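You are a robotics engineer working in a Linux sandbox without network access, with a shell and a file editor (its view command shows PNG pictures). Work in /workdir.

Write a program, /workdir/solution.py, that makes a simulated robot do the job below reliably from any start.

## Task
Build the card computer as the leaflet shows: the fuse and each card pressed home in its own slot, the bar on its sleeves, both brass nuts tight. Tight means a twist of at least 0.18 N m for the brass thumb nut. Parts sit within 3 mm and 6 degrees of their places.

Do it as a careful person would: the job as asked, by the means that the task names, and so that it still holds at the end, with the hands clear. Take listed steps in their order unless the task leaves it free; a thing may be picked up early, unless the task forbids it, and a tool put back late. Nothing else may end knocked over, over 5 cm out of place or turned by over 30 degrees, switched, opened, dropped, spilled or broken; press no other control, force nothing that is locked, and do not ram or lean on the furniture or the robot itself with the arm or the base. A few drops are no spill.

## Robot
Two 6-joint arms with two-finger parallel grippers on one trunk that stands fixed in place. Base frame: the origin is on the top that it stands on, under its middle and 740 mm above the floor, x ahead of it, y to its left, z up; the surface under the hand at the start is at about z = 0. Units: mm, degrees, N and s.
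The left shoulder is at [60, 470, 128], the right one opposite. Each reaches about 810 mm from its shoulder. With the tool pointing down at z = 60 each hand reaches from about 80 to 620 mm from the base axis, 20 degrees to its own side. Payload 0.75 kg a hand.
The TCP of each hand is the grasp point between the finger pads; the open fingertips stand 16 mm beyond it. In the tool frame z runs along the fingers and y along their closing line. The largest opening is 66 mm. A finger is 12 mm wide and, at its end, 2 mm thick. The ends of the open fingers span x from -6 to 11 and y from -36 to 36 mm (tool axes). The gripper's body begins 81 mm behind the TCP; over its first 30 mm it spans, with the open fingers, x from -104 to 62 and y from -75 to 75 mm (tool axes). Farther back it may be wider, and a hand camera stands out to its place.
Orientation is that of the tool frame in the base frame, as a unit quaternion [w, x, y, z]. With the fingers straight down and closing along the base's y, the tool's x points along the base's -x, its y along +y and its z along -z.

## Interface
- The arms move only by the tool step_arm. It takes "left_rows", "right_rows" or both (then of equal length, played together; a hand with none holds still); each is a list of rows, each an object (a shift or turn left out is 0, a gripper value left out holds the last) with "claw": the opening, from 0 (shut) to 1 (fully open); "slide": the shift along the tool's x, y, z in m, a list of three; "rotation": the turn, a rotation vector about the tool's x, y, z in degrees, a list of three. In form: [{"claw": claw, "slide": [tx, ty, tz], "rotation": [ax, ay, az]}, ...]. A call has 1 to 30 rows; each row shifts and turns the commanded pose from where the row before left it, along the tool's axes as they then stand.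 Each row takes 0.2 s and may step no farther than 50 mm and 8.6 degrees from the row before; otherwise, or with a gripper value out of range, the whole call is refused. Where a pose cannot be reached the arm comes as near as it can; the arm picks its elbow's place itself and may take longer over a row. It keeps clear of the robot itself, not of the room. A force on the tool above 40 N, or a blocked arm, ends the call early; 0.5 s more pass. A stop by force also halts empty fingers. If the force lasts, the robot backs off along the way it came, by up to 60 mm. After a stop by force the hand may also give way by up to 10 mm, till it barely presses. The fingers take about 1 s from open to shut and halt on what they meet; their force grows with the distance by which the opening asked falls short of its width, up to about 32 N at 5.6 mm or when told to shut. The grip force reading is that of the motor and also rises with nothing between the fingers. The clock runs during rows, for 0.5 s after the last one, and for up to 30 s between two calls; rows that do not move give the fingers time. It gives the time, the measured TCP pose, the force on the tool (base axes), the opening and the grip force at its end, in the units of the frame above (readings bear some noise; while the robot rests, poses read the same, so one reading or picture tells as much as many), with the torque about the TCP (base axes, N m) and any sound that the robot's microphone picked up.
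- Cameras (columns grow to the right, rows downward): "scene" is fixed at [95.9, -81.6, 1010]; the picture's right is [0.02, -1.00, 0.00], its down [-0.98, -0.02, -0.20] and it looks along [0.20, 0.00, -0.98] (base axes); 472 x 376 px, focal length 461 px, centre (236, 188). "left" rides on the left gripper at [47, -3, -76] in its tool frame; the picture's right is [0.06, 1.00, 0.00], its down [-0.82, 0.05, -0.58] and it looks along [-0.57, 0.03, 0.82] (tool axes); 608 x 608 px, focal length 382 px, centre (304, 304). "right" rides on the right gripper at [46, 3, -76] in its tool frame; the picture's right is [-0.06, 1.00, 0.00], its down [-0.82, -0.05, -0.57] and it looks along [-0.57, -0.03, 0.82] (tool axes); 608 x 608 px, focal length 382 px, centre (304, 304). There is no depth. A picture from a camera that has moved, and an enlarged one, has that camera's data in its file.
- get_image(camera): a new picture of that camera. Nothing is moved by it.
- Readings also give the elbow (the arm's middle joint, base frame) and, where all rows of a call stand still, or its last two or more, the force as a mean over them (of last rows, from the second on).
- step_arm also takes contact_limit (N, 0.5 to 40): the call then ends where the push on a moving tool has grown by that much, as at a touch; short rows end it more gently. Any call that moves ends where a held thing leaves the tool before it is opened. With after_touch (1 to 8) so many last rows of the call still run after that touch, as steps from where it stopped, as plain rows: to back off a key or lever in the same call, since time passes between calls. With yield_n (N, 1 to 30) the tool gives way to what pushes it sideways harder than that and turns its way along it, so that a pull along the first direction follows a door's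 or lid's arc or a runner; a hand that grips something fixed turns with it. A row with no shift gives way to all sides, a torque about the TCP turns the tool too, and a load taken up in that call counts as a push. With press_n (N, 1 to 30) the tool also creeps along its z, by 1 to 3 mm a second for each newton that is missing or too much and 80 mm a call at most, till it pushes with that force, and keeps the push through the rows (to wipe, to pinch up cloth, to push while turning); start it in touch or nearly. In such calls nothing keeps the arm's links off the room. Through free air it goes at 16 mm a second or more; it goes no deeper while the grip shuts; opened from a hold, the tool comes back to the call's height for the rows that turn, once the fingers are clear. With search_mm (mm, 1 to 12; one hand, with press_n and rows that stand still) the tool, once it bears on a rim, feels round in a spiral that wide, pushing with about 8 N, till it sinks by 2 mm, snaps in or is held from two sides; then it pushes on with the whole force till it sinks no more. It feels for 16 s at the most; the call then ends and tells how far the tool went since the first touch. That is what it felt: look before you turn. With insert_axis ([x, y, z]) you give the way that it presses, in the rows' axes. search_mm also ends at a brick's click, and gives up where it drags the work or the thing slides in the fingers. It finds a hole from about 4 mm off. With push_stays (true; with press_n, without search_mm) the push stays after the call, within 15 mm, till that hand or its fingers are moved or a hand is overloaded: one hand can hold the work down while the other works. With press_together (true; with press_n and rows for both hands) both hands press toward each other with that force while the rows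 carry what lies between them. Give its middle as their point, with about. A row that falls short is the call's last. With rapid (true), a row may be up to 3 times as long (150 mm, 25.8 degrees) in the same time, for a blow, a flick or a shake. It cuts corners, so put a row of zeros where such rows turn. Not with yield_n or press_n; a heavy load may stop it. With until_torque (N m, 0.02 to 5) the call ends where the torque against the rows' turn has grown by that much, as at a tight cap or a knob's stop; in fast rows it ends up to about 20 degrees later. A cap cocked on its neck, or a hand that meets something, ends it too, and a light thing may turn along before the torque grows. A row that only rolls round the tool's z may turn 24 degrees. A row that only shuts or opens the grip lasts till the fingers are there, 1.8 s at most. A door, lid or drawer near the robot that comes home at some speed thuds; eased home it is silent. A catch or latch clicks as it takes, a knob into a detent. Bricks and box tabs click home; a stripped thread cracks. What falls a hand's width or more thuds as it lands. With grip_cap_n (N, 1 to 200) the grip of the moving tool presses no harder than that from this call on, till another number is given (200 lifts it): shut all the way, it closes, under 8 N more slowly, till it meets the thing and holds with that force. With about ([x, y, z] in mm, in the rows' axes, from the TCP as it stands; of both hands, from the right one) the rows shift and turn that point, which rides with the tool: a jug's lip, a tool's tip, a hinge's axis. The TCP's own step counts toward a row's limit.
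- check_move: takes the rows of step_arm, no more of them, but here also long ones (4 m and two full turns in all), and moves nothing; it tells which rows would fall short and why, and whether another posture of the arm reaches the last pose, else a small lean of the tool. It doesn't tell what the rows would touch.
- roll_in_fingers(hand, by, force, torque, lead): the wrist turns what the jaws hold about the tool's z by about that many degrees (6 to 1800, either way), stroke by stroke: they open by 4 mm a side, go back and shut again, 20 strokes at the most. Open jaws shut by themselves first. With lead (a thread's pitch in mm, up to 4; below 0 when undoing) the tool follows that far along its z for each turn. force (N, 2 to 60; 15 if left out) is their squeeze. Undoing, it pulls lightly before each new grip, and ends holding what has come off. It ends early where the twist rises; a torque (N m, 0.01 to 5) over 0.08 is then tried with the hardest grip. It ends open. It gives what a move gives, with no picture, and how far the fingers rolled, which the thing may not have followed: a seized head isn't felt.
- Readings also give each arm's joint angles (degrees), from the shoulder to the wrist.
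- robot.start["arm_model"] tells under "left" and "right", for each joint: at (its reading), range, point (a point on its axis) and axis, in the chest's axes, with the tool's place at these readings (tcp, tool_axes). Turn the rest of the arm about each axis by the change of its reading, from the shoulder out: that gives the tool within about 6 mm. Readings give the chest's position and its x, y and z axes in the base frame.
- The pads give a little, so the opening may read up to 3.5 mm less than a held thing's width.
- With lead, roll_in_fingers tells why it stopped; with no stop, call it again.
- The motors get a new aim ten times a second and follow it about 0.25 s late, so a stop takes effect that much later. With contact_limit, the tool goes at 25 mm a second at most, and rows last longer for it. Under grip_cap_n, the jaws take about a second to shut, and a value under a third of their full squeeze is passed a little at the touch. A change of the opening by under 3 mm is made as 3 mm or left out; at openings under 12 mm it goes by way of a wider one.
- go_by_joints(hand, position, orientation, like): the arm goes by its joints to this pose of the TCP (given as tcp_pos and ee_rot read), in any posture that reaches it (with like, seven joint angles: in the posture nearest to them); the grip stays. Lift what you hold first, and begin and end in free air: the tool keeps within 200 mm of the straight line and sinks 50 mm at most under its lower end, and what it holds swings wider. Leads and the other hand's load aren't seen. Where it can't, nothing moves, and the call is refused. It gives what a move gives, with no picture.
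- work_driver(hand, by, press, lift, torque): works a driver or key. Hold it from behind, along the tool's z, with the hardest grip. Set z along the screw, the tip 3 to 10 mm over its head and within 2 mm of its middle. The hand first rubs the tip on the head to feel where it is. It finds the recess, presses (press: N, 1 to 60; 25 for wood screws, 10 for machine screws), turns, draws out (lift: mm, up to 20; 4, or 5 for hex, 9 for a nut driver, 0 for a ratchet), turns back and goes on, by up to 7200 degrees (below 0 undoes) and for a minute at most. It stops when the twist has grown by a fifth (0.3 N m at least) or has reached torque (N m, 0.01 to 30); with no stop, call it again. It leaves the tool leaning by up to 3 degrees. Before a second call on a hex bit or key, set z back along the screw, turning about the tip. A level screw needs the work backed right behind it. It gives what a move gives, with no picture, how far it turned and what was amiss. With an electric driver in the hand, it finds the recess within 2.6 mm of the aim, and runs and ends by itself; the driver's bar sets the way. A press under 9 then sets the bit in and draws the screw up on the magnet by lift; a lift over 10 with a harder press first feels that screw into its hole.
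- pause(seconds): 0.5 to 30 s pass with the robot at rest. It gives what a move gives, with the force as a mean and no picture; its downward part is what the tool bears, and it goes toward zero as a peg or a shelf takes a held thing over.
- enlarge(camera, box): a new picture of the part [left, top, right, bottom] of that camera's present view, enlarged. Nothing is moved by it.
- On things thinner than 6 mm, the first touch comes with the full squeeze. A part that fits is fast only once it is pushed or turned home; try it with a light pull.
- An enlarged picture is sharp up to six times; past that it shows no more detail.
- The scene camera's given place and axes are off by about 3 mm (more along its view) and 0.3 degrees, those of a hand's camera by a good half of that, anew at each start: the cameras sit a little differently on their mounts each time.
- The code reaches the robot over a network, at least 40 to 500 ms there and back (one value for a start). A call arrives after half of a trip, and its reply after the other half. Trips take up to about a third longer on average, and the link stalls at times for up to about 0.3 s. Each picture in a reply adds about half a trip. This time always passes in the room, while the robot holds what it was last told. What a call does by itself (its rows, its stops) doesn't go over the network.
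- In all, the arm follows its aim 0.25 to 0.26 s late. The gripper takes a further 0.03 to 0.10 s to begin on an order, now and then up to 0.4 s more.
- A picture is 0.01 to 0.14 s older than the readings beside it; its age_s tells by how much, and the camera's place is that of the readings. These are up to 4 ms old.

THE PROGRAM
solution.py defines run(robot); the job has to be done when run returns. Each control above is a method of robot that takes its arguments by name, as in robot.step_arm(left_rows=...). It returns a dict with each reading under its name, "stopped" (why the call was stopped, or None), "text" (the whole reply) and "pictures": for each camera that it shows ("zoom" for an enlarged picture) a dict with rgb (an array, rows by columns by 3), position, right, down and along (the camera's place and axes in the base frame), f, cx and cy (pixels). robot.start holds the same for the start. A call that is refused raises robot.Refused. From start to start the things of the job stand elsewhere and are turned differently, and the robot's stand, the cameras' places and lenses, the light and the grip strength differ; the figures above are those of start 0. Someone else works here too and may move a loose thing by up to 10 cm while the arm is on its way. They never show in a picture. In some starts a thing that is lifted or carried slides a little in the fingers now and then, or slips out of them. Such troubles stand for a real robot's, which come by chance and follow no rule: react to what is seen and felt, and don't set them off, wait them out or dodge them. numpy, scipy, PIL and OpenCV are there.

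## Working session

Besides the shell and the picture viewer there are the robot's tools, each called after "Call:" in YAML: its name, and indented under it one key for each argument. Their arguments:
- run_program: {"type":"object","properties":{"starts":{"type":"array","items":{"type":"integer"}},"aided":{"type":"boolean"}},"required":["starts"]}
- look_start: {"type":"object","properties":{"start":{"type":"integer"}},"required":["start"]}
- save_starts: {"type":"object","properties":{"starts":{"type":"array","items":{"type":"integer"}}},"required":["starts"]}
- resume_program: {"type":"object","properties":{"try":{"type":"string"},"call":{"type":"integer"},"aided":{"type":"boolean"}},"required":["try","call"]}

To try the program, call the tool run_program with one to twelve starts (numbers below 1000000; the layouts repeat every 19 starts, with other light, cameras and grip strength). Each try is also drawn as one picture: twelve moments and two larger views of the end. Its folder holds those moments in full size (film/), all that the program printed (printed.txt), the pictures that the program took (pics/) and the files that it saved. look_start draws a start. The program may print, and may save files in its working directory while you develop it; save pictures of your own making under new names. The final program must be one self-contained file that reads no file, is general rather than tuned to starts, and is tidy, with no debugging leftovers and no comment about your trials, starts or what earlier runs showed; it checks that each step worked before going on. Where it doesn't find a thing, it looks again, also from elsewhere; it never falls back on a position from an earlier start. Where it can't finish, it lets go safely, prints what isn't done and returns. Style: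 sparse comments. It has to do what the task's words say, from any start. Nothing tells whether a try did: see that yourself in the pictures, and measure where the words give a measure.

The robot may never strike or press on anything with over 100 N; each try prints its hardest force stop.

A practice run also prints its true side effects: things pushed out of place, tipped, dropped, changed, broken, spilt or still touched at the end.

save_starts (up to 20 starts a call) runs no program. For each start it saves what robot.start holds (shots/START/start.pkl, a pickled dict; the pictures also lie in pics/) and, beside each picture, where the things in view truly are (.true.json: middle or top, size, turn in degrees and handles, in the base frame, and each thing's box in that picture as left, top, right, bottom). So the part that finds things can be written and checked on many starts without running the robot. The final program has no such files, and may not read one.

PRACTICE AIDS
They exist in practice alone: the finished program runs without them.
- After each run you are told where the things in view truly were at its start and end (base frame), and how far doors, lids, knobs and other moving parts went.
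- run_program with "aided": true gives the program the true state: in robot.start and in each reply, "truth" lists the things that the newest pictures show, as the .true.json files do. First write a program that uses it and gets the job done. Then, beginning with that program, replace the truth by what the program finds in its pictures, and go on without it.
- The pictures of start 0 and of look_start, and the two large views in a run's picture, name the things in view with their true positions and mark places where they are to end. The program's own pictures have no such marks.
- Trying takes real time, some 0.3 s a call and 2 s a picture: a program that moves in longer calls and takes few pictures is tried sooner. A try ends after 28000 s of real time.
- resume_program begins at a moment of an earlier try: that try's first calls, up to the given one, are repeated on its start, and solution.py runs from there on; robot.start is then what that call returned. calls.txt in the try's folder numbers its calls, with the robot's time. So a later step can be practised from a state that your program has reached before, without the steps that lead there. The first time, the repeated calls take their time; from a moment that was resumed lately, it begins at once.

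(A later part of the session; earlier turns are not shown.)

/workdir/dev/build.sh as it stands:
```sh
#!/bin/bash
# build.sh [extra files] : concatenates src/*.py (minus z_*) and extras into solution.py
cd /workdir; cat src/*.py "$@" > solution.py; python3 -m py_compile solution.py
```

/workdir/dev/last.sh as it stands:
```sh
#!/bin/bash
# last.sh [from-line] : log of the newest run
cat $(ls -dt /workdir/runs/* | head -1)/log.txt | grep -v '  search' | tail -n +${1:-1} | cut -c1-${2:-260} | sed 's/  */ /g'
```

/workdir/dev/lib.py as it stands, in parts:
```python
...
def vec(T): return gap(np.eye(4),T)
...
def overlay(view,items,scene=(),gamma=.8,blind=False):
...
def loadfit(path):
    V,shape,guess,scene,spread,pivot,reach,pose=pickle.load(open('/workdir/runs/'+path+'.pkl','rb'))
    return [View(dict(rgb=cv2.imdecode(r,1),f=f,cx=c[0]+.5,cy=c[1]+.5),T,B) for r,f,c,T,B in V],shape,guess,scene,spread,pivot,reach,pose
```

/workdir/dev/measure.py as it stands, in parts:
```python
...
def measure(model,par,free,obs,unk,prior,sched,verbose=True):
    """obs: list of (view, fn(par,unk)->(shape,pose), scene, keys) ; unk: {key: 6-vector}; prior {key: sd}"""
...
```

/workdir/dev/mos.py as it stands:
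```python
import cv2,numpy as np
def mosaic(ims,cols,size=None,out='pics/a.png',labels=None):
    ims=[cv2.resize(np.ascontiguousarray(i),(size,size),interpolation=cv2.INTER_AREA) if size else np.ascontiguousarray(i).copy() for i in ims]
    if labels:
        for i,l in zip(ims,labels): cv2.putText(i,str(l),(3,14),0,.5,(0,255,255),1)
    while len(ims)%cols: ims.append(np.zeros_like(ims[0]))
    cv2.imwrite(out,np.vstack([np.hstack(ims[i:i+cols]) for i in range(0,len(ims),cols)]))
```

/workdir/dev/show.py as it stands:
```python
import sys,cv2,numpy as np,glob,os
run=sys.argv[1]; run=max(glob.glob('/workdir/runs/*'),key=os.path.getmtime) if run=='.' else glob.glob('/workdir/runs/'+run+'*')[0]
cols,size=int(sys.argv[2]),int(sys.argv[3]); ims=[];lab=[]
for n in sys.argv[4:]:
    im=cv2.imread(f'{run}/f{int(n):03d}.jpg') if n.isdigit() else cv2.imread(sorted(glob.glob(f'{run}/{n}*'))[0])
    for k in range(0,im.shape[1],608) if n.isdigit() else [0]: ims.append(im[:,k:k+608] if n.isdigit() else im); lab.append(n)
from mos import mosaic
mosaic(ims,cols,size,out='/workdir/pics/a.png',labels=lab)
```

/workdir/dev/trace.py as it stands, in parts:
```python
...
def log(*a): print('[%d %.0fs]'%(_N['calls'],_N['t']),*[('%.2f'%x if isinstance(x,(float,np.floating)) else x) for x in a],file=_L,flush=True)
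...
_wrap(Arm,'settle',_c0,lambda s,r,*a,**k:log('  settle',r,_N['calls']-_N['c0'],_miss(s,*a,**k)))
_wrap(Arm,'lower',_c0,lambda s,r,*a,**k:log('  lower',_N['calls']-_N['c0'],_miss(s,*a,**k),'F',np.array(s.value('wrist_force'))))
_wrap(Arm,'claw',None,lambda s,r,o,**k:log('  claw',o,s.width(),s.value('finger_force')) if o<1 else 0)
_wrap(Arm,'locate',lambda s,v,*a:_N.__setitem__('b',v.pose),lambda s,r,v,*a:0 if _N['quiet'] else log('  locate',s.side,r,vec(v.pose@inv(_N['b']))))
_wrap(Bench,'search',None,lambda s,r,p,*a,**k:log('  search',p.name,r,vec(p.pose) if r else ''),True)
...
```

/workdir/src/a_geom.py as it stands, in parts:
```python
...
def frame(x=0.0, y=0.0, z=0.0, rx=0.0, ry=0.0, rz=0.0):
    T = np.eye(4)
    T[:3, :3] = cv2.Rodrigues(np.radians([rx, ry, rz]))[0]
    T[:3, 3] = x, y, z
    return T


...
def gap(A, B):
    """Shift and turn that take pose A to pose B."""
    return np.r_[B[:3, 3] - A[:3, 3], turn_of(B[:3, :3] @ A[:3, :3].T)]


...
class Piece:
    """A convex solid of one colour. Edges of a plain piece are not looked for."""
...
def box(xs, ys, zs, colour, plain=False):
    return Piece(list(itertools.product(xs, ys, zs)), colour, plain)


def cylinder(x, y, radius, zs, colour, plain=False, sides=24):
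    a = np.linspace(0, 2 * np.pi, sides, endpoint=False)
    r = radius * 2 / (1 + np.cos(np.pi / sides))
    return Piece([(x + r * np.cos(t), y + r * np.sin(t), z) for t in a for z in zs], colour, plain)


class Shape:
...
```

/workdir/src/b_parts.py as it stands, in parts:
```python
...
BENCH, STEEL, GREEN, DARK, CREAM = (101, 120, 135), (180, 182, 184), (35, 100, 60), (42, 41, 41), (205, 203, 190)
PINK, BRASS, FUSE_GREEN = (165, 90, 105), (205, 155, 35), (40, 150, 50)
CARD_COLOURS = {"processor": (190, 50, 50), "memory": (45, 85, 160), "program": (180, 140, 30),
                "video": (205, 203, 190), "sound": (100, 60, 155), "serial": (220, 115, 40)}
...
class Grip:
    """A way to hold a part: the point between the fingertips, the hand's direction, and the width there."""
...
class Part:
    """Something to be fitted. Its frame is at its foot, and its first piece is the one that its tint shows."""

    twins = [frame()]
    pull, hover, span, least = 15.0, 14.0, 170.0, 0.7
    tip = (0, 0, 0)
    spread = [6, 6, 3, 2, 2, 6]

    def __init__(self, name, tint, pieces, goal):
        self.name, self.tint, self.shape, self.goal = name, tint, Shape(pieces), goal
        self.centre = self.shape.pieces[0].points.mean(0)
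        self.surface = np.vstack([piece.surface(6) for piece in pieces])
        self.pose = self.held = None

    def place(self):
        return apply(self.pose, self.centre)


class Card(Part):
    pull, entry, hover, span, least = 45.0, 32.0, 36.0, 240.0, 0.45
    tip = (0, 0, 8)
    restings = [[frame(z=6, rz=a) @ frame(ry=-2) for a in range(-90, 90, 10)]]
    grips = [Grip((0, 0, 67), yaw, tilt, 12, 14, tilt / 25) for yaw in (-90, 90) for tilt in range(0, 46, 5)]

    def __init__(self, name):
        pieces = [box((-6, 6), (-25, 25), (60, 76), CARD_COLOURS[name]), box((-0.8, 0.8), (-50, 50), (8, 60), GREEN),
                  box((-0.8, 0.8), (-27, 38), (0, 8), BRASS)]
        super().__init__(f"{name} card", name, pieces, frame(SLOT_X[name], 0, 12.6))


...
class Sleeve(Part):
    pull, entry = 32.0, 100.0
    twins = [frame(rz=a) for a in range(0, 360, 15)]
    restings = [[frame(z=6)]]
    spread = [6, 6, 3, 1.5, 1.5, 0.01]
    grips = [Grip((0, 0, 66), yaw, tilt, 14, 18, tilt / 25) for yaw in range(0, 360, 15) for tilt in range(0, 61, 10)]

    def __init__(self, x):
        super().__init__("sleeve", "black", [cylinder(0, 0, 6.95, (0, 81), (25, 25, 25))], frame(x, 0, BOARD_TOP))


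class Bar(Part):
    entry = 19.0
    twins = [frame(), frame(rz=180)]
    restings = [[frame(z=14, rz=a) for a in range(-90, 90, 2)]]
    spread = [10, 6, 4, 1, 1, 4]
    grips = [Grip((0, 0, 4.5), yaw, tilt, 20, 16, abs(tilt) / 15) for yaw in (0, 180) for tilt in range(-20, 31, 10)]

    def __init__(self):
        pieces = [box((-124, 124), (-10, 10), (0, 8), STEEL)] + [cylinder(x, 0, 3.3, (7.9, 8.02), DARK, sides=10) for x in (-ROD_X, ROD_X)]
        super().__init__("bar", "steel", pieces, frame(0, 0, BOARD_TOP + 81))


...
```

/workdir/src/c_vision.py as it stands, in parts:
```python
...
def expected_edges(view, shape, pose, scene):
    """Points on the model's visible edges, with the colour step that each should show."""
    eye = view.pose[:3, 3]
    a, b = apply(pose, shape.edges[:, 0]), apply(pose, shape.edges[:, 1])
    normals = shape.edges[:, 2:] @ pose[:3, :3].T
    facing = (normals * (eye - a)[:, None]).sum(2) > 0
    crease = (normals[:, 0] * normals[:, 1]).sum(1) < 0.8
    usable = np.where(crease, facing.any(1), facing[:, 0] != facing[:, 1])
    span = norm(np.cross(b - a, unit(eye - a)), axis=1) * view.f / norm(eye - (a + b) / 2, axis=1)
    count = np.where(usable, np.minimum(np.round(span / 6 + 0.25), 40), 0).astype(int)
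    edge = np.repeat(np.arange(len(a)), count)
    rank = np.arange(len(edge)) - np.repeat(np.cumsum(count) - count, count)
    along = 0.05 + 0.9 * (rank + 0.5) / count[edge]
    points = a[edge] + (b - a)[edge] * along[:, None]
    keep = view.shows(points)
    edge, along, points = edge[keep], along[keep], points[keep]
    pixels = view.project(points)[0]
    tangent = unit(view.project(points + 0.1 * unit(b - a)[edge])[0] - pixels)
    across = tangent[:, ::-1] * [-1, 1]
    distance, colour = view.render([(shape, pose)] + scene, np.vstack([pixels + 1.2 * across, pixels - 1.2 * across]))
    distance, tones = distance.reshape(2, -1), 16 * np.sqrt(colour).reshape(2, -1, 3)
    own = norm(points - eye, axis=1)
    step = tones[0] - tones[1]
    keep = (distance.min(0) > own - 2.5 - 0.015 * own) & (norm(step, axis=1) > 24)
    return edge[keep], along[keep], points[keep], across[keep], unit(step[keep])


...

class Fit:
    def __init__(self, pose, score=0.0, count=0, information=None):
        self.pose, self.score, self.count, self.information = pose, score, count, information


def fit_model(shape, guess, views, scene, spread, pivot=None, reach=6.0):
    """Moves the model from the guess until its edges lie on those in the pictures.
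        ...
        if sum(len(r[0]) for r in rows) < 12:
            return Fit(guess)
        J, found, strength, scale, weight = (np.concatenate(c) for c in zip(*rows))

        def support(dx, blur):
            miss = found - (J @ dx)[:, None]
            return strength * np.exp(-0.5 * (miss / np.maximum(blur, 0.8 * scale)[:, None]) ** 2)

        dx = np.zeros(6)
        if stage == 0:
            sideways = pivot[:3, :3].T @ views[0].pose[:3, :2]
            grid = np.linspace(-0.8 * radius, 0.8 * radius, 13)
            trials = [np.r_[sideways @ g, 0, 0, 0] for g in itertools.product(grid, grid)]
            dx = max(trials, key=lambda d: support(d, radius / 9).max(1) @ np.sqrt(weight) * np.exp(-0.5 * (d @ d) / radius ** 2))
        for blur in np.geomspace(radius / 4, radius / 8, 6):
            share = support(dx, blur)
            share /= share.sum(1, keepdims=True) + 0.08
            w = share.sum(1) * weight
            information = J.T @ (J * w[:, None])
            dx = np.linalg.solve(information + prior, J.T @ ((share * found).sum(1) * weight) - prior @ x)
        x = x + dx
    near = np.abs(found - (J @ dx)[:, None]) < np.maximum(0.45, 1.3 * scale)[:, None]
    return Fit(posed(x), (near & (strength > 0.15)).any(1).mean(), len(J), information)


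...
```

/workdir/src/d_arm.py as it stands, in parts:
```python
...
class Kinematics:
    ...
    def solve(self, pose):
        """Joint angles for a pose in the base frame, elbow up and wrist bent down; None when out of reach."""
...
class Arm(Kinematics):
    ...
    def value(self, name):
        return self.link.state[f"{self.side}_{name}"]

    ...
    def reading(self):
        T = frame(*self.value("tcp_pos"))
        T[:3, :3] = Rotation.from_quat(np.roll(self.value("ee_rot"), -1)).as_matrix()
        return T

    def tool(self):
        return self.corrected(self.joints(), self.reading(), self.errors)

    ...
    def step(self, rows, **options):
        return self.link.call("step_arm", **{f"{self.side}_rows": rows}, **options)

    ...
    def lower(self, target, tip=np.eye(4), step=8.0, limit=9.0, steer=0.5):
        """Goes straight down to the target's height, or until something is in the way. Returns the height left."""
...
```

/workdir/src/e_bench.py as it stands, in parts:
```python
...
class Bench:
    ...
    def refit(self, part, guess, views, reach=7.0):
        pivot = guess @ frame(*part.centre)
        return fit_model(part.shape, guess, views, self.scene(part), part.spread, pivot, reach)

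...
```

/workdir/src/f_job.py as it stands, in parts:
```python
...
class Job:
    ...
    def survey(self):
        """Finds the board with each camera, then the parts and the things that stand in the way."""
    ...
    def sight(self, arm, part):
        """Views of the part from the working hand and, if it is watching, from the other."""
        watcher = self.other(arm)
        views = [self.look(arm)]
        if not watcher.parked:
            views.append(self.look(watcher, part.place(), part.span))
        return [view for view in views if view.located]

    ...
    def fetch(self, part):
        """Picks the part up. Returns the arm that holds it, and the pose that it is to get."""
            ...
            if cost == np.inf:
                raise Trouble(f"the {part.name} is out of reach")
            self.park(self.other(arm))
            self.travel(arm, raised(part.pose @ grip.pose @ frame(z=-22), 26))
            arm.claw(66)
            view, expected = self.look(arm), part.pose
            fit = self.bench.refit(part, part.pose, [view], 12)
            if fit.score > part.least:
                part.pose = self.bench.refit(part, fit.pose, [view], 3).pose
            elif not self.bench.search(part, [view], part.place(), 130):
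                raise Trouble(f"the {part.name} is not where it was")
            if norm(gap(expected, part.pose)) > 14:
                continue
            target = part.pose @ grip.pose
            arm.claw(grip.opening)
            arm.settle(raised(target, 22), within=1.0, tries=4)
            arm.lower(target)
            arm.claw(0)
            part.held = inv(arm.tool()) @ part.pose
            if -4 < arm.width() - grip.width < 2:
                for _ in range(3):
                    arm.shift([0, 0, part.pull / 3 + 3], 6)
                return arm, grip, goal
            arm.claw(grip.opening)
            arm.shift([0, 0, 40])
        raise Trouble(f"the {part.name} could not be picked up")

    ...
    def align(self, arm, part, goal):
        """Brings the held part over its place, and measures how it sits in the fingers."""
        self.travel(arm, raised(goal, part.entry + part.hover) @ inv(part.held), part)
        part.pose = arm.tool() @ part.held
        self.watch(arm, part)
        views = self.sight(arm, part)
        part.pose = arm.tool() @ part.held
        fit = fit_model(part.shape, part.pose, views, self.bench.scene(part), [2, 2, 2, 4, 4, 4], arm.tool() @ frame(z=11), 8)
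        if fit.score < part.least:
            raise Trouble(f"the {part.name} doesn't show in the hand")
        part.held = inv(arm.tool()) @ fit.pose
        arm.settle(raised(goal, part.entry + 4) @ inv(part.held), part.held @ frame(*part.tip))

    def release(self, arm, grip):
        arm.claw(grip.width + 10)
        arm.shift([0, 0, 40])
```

View /workdir/pics/a.png

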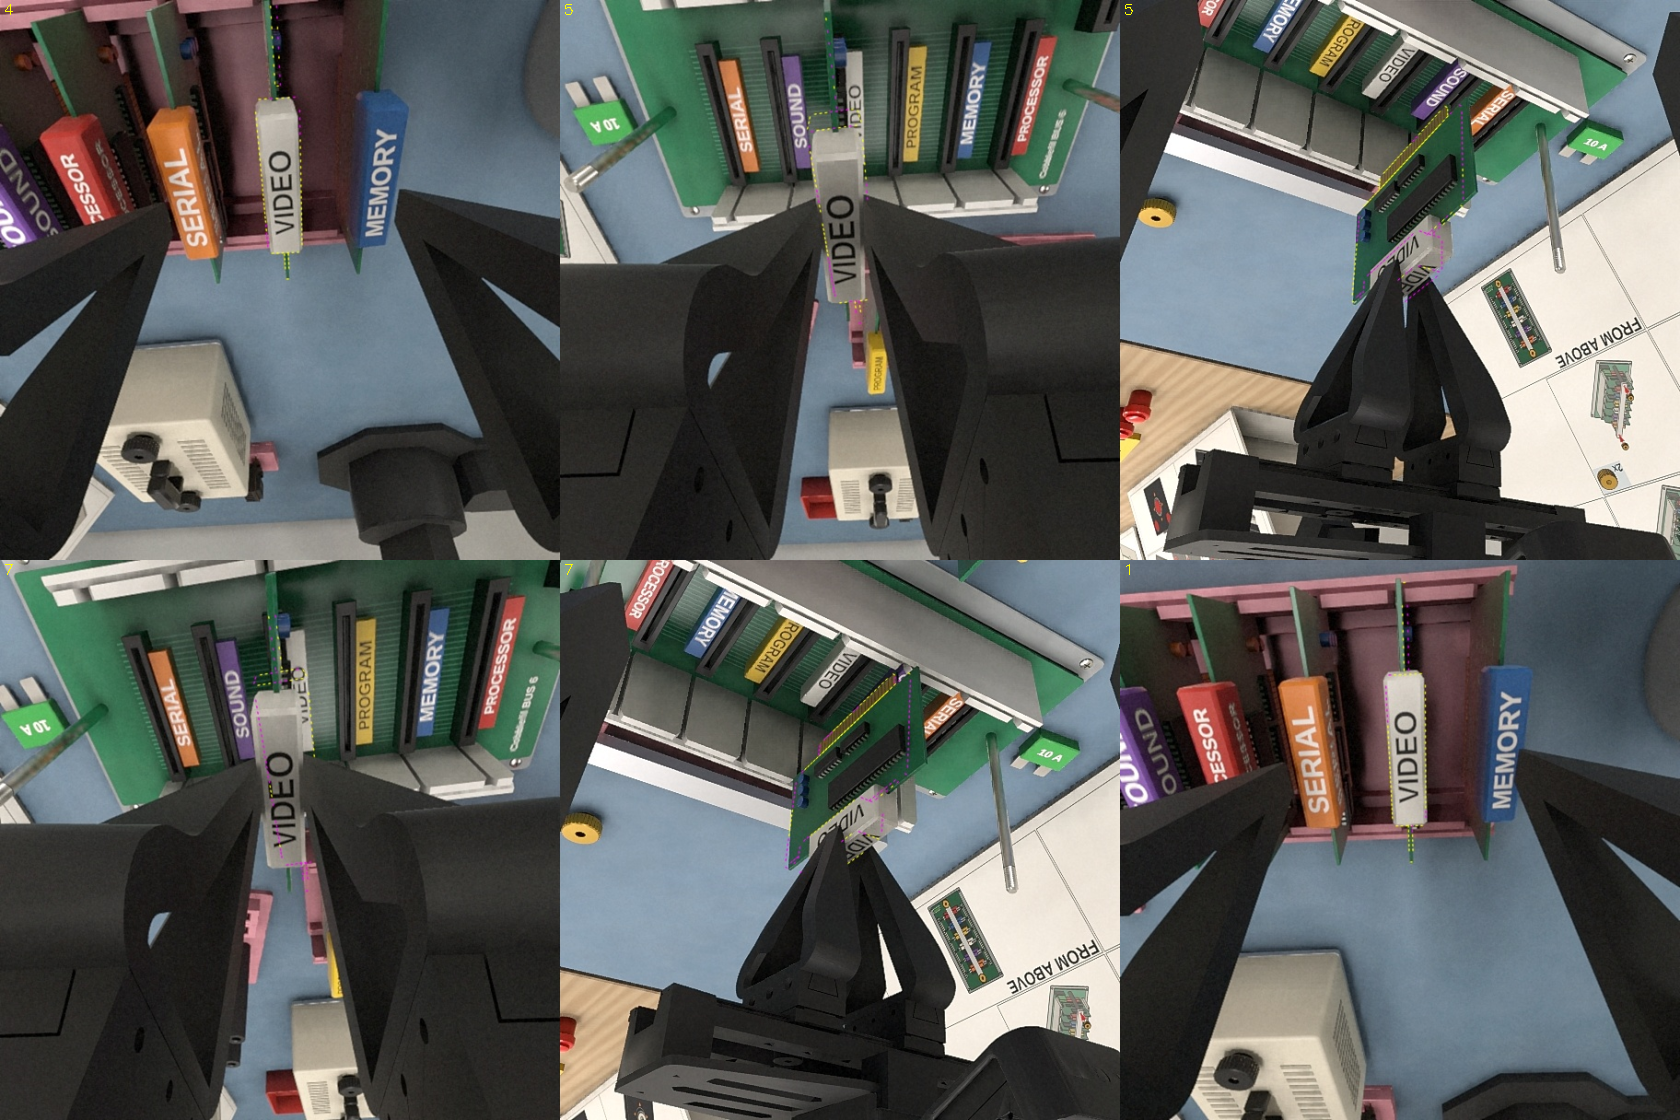

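```bash
cd /workdir/dev; cat measure.py | head -60; python3 - <<'E'
from lib import *
ims=[]
for n,k,c in (('f005',1,(330,220)),('f005',0,(300,200)),('f004',0,(290,190))):
    V=loadfit('014_start1/'+n)[0]; im=cv2.getRectSubPix(np.ascontiguousarray(V[k].rgb[:,:,::-1]),(270,270),c); ims.append(cv2.resize((255*(im/255)**.75).astype(np.uint8),(600,600),interpolation=cv2.INTER_CUBIC))
mosaic(ims,3,out='../pics/a.png')
E
```

```text
from lib import *
def measure(model,par,free,obs,unk,prior,sched,verbose=True):
    """obs: list of (view, fn(par,unk)->(shape,pose), scene, keys) ; unk: {key: 6-vector}; prior {key: sd}"""
    par=dict(par); unk={k:np.array(v,float) for k,v in unk.items()}; keys=list(unk); N=len(free)+6*len(keys)
    u0={k:np.zeros(6) for k in unk}; par0=dict(par)
    for R,fit in sched:
        A=np.zeros((N,N)); b=np.zeros(N); rs=[]; rows=[]; cache={}
        def shp(p,arg,tag):
            if (tag,arg) not in cache: cache[tag,arg]=model(type('o',(),p),arg)
            return cache[tag,arg]
        for view,arg,posefn,scene,ks in obs:
            sh=shp(par,arg,None); T=posefn(unk)
            e,al,P,ac,st=expected_edges(view,sh,T,scene)
            if len(e)<3: continue
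            fo,s=edge_candidates(view,P,ac,st,R); px,d=view.project(P); sc=d/view.f
            J=np.zeros((len(e),N)); loc=apply(inv(T),P)
            f=lambda Q:((view.project(Q)[0]-px)*ac).sum(1)*sc/.01
            if fit:
              for i,k in enumerate(free):
                E2=shp({**par,k:par[k]+.01},arg,k).edges[:,:2].reshape(-1,3); E=sh.edges[:,:2].reshape(-1,3)
                D=(E2[norm(E[:,None]-E2[None],axis=2).argmin(1)]-E).reshape(-1,2,3); D[norm(D,axis=2)>.2]=0
                J[:,i]=f(apply(T,loc+D[e,0]*(1-al[:,None])+D[e,1]*al[:,None]))
            for k in ks:
                for j in range(6): J[:,len(free)+6*keys.index(k)+j]=f(apply(posefn({**unk,k:unk[k]+.01*np.eye(6)[j]}),loc))
            rows.append((J,fo*sc[:,None],s,1/((.6*sc)**2+.1**2*np.bincount(e)[e]),sc))
        J,fo,s,w,sc=(np.concatenate(c) for c in zip(*rows)); dx=np.zeros(N)
        pr=np.r_[np.full(len(free),1/9),np.concatenate([1/np.square(np.array(prior[k],float)) for k in keys]) if keys else []]; x=np.r_[[par[k]-par0[k] for k in free],np.concatenate([unk[k] for k in keys]) if keys else []]
        for bl in np.geomspace(R/2,R/5,6):
            sh=s*np.exp(-.5*((fo-(J@dx)[:,None])/np.maximum(bl,.8*sc)[:,None])**2); sh/=sh.sum(1,keepdims=True)+.08
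            H=J.T@(J*(sh.sum(1)*w)[:,None])+np.diag(pr); dx=np.linalg.solve(H,J.T@((sh*fo).sum(1)*w)-pr*x)
        for i,k in enumerate(free): par[k]+=dx[i]
        for i,k in enumerate(keys): unk[k]=unk[k]+dx[len(free)+6*i:len(free)+6*i+6]
        r=np.where(s>.15,np.abs(fo-(J@dx)[:,None]),9).min(1)
        if verbose: print(R,len(r),'med',np.median(r).round(3),'in',(r<np.maximum(.4,1.3*sc)).mean().round(2))
    sd=np.sqrt(np.diag(inv(H)))
    print(' '.join(f'{k}={par[k]:.2f}({sd[i]:.2f})' for i,k in enumerate(free)))
    return par,unk
```

View /workdir/pics/a.png

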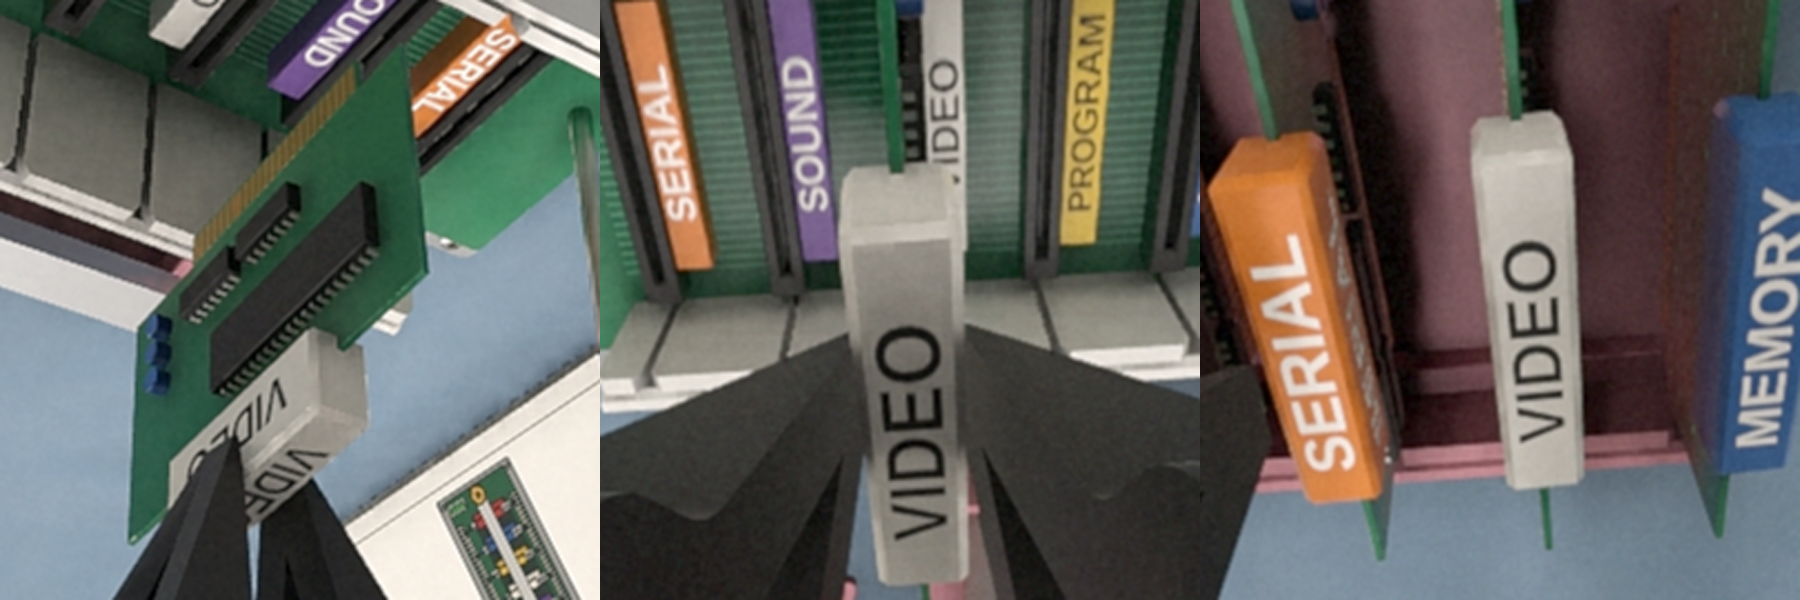

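```bash
cd /workdir; python3 - <<'E'
s=open('src/c_vision.py').read()
a=s.index("        dx = np.zeros(6)\n        if stage == 0"); b=s.index("        x = x + dx")
s=s[:a]+'''        def merit(dx, blur):
            return support(dx, blur).max(1) @ np.sqrt(weight) * np.exp(-0.01 * (x + dx) @ prior @ (x + dx))

        def refined(dx):
            for blur in np.geomspace(radius / 4, radius / 9, 6):
                share = support(dx, blur)
                share /= share.sum(1, keepdims=True) + 0.08
                information = J.T @ (J * (share.sum(1) * weight)[:, None])
                dx = np.linalg.solve(information + prior, J.T @ ((share * found).sum(1) * weight) - prior @ x)
            return dx, information

        starts = [np.zeros(6)]
        if stage == 0:
            starts += sorted(SCATTERED @ np.linalg.cholesky(inv(prior)).T, key=lambda d: -merit(d, radius / 7))[:12]
        dx, information = max(map(refined, starts), key=lambda r: merit(r[0], radius / 12))
'''+s[b:]
s=s.replace('''class Fit:''','''SCATTERED = np.random.default_rng(0).normal(size=(500, 6)) * np.linspace(0.3, 1.4, 500)[:, None]


class Fit:''')
s=s.replace("normals[:, 1]).sum(1) < 0.8","normals[:, 1]).sum(1) < 0.6")
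open('src/c_vision.py','w').write(s)
s=open('src/a_geom.py').read()
s=s.replace('''def cylinder(''','''def bevelled(xs, ys, zs, bevel, colour):
    corners = box(xs, ys, zs, colour, True).points
    inward = bevel * np.sign(corners.mean(0) - corners)
    return Piece(np.vstack([corners + inward * (1 - axis) for axis in np.eye(3)]), colour)


def cylinder(''')
open('src/a_geom.py','w').write(s)
E
cd dev; cat > m5.py <<'E'
from measure import *
def model(p,arg): return Shape([bevelled((-p.hx,p.hx),(p.h0,p.h1),(p.z0,76),p.bv,CARD_COLOURS['video']),box((-.8,.8),(-p.py,p.py),(p.pb,p.pt),GREEN),box((-.8,.8),(p.t0,p.t1),(p.tb,p.pb),(150,115,40))])
par=dict(hx=6,h0=-25,h1=25,z0=60,bv=1.5,py=50,pb=8,pt=62,t0=-27,t1=38,tb=0)
obs=[];unk={};prior={};G={}
sh=model(type('o',(),par),0)
for n in ('f005','f006','f007'):
    V,shape,guess,scene,spread,pivot,reach,pose=loadfit('014_start1/'+n)
    pv=guess@frame(z=67)
    f=fit_model(sh,guess,V,scene,[1,4,4,5,2,2],pv,12); print(n,f.score,vec(f.pose),gap(guess,f.pose)); G[n]=f.pose; unk[n]=np.zeros(6); prior[n]=[3]*6
    for v in V: obs.append((v,0,lambda u,n=n:G[n]@frame(*u[n]),scene,[n]))
par,unk=measure(model,par,list(par),obs,unk,prior,[(3,1),(2,1),(1.5,1),(1.2,1)])
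sh=model(type('o',(),par),0)
for n in G: print(vec(G[n]@frame(*unk[n])))
mosaic([cv2.resize(cv2.getRectSubPix(overlay(v,[(sh,fn(unk))],sc),(300,300),(310,220)),(600,600)) for v,_,fn,sc,_ in (obs[0],obs[1],obs[5])],3,out='../pics/a.png')
E
python3 m5.py
```

```text
f005 0.7685589519650655 [17.83  1.13 69.67 -2.95 -0.81  0.33] [ 2.54  1.36 -5.57 -2.19 -1.18  0.43]
f006 0.6382113821138211 [17.17  1.56 45.36 -2.31  0.66 -3.58] [ 0.95  1.52 -3.07 -2.53  0.67 -3.24]
f007 0.6626016260162602 [16.53  3.35 43.96  0.01  1.08 -3.57] [-0.08  4.91 -1.93 -0.36  1.28 -3.22]
3 721 med 0.205 in 0.75
2 721 med 0.139 in 0.81
1.5 715 med 0.101 in 0.81
1.2 704 med 0.088 in 0.81
hx=6.11(0.04) h0=-24.72(0.12) h1=25.48(0.15) z0=57.72(0.23) bv=1.27(0.12) py=50.10(0.07) pb=8.07(0.27) pt=61.51(0.16) t0=-24.79(0.33) t1=33.75(0.25) tb=0.36(0.34)
[17.31  1.2  70.22 -3.15 -0.41  0.31]
[16.68  1.76 45.94 -2.3   1.02 -3.53]
[16.61  3.57 43.75  0.39  0.99 -3.55]
```

View /workdir/pics/a.png

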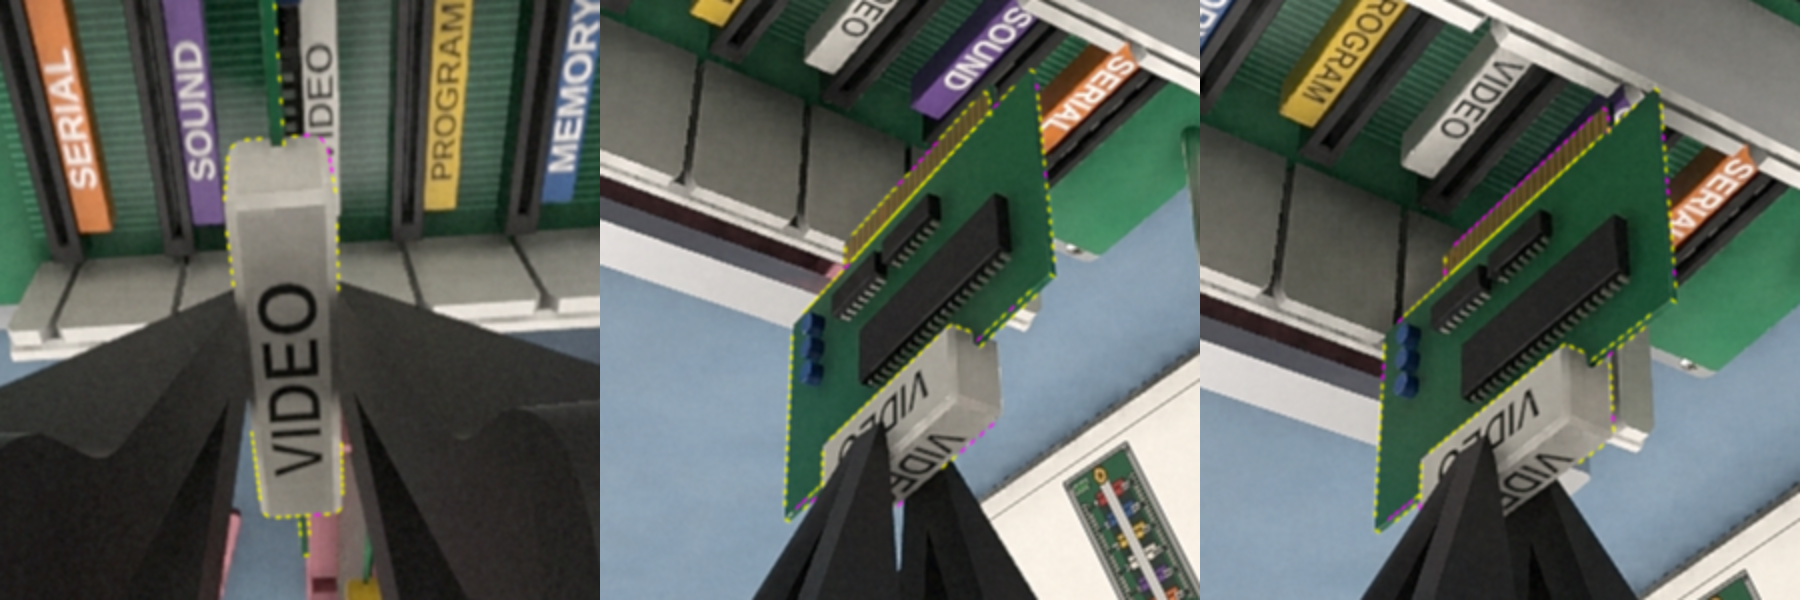

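```bash
cd /workdir; python3 - <<'E'
s=open('src/b_parts.py').read()
s=s.replace('''box((-6, 6), (-25, 25), (60, 76), CARD_COLOURS[name]), box((-0.8, 0.8), (-50, 50), (8, 60), GREEN),
                  box((-0.8, 0.8), (-27, 38), (0, 8), BRASS)]''','''bevelled((-6, 6), (-25, 25), (58, 76), 1.3, CARD_COLOURS[name]), box((-0.8, 0.8), (-50, 50), (8, 61.8), GREEN),
                  box((-0.8, 0.8), (-25, 34), (0, 8), (150, 115, 40))]''')
s=s.replace("Grip((0, 0, 67), yaw, tilt, 12, 14, tilt / 25)","Grip((0, 0, 66), yaw, tilt, 12, 11, tilt / 25)")
s=s.replace("    spread = [6, 6, 3, 2, 2, 6]\n","    spread = [6, 6, 1.2, 0.3, 1, 6]\n")
s=s.replace("[6, 6, 3, 1.5, 1.5, 0.01]","[6, 6, 1.2, 0.5, 0.5, 0.01]").replace("[10, 6, 4, 1, 1, 4]","[12, 6, 1.5, 0.5, 0.3, 4]")
open('src/b_parts.py','w').write(s)
s=open('src/f_job.py').read()
s=s.replace("part.pose = self.bench.refit(part, fit.pose, [view], 3).pose","part.pose = fit.pose")
s=s.replace("part.held = inv(arm.tool()) @ part.pose\n","part.held = inv(grip.pose)\n")
s=s.replace("[2, 2, 2, 4, 4, 4], arm.tool() @ frame(z=11), 8)","[2.5, 0.4, 2.5, 1.5, 3.5, 1], arm.tool() @ frame(z=11), 10)")
open('src/f_job.py','w').write(s)
E
cat > dev/e8.py <<'E'
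def run(robot):
  try:
    job=Job(robot); job.survey()
    for part in job.bench.parts[:3]:
        arm,grip,goal=job.fetch(part); job.align(arm,part,goal); tip=part.held@frame(*part.tip)
        def see(n):
            part.pose=arm.tool()@part.held; log(n,vec(part.pose)); f=fit_model(part.shape,part.pose,job.sight(arm,part),job.bench.scene(part),[2, 0.4, 2, 1.5, 2, 1], arm.tool() @ frame(z=11),6); return f
        left=arm.lower(goal@inv(part.held),tip); see('lowered')
        if left>12: return
        for F in (12,28):
            r=arm.step([{}]*8,press_n=F,insert_axis=(-arm.tool()[2,:3]).tolist()); log(F,r['text'][:200].replace('\n',' | '),arm.value('wrist_force')); arm.aim=arm.reading(); f=see('pressed')
        part.pose=f.pose; job.release(arm,grip); part.pose=job.bench.refit(part,part.pose,job.sight(arm,part),5).pose
  except Exception: log(traceback.format_exc())
E
sed -i "s/0 if _N\['quiet'\] else log('  locate'/0 if _N['quiet'] or r and norm(vec(v.pose@inv(_N['b'])))<1.5 else log('  locate'/" dev/trace.py
dev/build.sh dev/trace.py dev/e8.py
```

```text
(no output)
```

Call:
run_program:
  starts: [1]

```text
start 1: the program ran to its end; ended at 152 s after 75 calls; force stops 0; side effects: none; picture: runs/015_start1/film.png
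truly, at the start (base frame, mm): holding bar middle [282.0, -267.0, 18.0], turned -89.0 degrees; spacer sleeve middle [382.0, 119.0, 46.0], turned 74.0 degrees; spacer sleeve middle [369.0, 74.0, 46.0], turned 74.0 degrees; processor card middle [231.0, 17.0, 44.0], turned -92.0 degrees; memory card middle [135.0, 20.0, 44.0], turned -92.0 degrees; program card middle [295.0, 14.0, 44.0], turned -92.0 degrees; video card middle [167.0, 19.0, 44.0], turned -92.0 degrees; sound card middle [263.0, 15.0, 44.0], turned -92.0 degrees; serial card middle [199.0, 18.0, 44.0], turned -92.0 degrees; green blade fuse middle [444.0, -149.0, 4.0], turned -174.0 degrees; brass thumb nut middle [420.0, -356.0, 7.0], turned 129.0 degrees; brass thumb nut middle [236.0, -366.0, 7.0], turned 38.0 degrees; black thumb nut middle [285.0, 321.0, 79.0], turned -90.0 degrees; red scrap tray middle [355.0, 432.0, 14.0], turned -90.0 degrees; pink bar rest middle [282.0, -267.0, 7.0], turned -89.0 degrees; burnt regulator module middle [240.0, 412.0, 29.0], turned -90.0 degrees
truly, at the end (base frame, mm): holding bar middle [282.0, -267.0, 18.0], turned -89.0 degrees; spacer sleeve middle [382.0, 119.0, 46.0], turned 74.0 degrees; spacer sleeve middle [369.0, 74.0, 46.0], turned 74.0 degrees; processor card middle [230.0, 12.0, 44.0], turned -91.0 degrees; memory card middle [134.0, 14.0, 44.0], turned -91.0 degrees; program card middle [294.0, 11.0, 44.0], turned -91.0 degrees; video card middle [306.0, -148.0, 58.0], turned -90.0 degrees; sound card middle [262.0, 11.0, 44.0], turned -91.0 degrees; serial card middle [198.0, 13.0, 44.0], turned -91.0 degrees; green blade fuse middle [444.0, -149.0, 4.0], turned -174.0 degrees; brass thumb nut middle [420.0, -356.0, 7.0], turned 129.0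 degrees; brass thumb nut middle [236.0, -366.0, 7.0], turned 38.0 degrees; pink card holder middle [215.0, 12.0, 18.0], turned -91.0 degrees; pink peg holder middle [368.0, 70.0, 13.0], turned -106.0 degrees; black thumb nut middle [285.0, 205.0, 79.0], turned -90.0 degrees; black thumb nut middle [285.0, 321.0, 79.0], turned -90.0 degrees
```

```bash
cd /workdir; dev/last.sh 1 320
```

```text
[28 58s] FETCH video card
[28 58s] plan video card 0.98 right pick [ 77. 22.5 88.3 0.6 55.6 -10.2] put [ 47.4 8.1 108.3 12.1 54.7 -48.3] lean 15.00
[32 76s] locate right False [ 0. 0. 0. 0. -0. 0.]
[32 76s] fit f001 0.86 78 moved [ 0. -0.9 0.4 -0.1 0.1 0.5] at [-121.5 165.7 6.3 -0. -1.8 -2.1]
[36 85s] settle True 3 [-0.6 -0.1 0.3 -0.1 -0.2 -0.2]
[39 90s] lower 3 [-1.3 -0.1 -0.2 -0.1 -0.2 -0. ] F [0.3 1.3 2.2]
[40 91s] claw 0 10.90 32.60
[43 96s] ALIGN video card
[46 107s] watch True [-86.8 181. 235.8]
[48 107s] fit f002 0.87 218 moved [-0.9 0.2 -0.3 -0.2 0.6 0.2] at [16.6 -1. 76.7 -0.9 0.8 0.2]
[51 115s] settle True 3 [-0.1 -0.4 -0.3 -0.1 0.2 0. ]
[55 122s] STOP stopped in row 4 (right hand): the force on the tool changed by as much as was asked; the commanded pose now lies on the row's lin
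[56 123s] STOP stopped in row 4 (right hand): the force on the tool changed by as much as was asked; the commanded pose now lies on the row's lin
[57 125s] lower 6 [-0.4 -0.5 -7.1 -0.4 0.5 0.2] F [ 1.3 -1.3 5.9]
[57 125s] lowered [16.4 0.6 19.7 0.4 -0.5 -0.2]
[59 125s] fit f003 0.80 208 moved [-0.3 -0.4 0.3 -0.1 -0.1 -0.1] at [16.1 0.2 20. 0.3 -0.5 -0.3]
[60 128s] 12 time: 128.2 | left_tcp_pos: [199.9, 34.4, 235.5] | left_ee_rot: [0.114, 0.493, 0.86, -0.067] | left_wrist_force: [-0.2, -1.3, 0.5] | left_mean force: [0.31, -0.72, 0.89] | left_wrist_torque: [0.11, 0.06, 0.06] | [-1.4, -4.0, 11.7]
[60 128s] pressed [16.6 0.7 19.6 0.9 -0.6 -0.2]
[62 128s] fit f004 0.78 204 moved [-0.5 -0.6 0.3 -0.4 0.4 -0. ] at [16.1 0. 19.9 0.4 -0.2 -0.3]
[63 132s] 28 time: 131.6 | left_tcp_pos: [199.8, 34.3, 235.4] | left_ee_rot: [0.114, 0.493, 0.86, -0.067] | left_wrist_force: [0.2, -1.9, 0.9] | left_mean force: [0.25, -0.49, 0.45] | left_wrist_torque: [0.05, 0.05, 0.0] | le [-5.9, -11.0, 27.1]
[63 132s] pressed [18.8 1.7 19.4 2. -1.5 -0.3]
[65 132s] fit f005 0.82 166 moved [-2.6 -1.6 0.3 -1.5 2.1 0.3] at [16.2 0.1 19.7 0.5 0.6 -0.1]
[69 137s] fit f006 0.80 196 moved [ 0. -0.8 0. 0.4 -0.1 0.2] at [16.2 -0.6 19.7 0.9 0.5 0.1]
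[69 137s] FETCH sound card
[69 137s] plan sound card 8.65 right pick [ 67.4 34.1 67.9 -1.4 74. -19.9] put [ 47.5 16.1 95.5 3.2 66.4 -43. ] lean 5.00
[75 152s] locate right False [-0. -0. -0. -0. -0. 0.]
[75 152s] fit f007 0.41 98 moved [-2.3 -2.6 -0.7 0.1 -0.1 0.3] at [-26.9 160.3 4.5 0.2 -2.9 -1.3]
[75 152s] TROUBLE in fetch the sound card is not where it was
[75 152s] Traceback (most recent call last):
 File "solution.py", line 1211, in run
 arm,grip,goal=job.fetch(part); job.align(arm,part,goal); tip=part.held@frame(*part.tip)
 ~~~~~~~~~^^^^^^
 File "solution.py", line 1173, in w
 try: r=g(self,*a,**k)
 ~^^^^^^^^^^^^^
 File "solution.py", line 1101, in fetch
 raise Trouble(f"the {part.name} is not where it was")
<run_path>.Trouble: the sound card is not where it was
```

```bash
cd /workdir; python3 dev/show.py . 3 600 5 6 7; ls runs/015_start1/pics | head -50 | tr '\n' ' '; ls pics | head -30
```

```text
000_left.json 000_left.png 000_right.json 000_right.png 000_scene.json 000_scene.png 006_right.json 006_right.png 008_right.json 008_right.png 011_right.json 011_right.png 013_right.json 013_right.png 016_right.json 016_right.png 018_right.json 018_right.png 021_right.json 021_right.png 024_left.json 024_left.png 026_left.json 026_left.png 029_left.json 029_left.png 031_left.json 031_left.png 034_left.json 034_left.png 036_left.json 036_left.png 041_right.json 041_right.png 061_right.json 061_right.png 062_zoom.json 062_zoom.png 074_right.json 074_right.png 075_zoom.json 075_zoom.png 078_right.json 078_right.png 079_zoom.json 079_zoom.png 081_right.json 081_right.png 082_zoom.json 082_zoom.png a.png
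b.png
mosaic0.png
mosaic1.png
```

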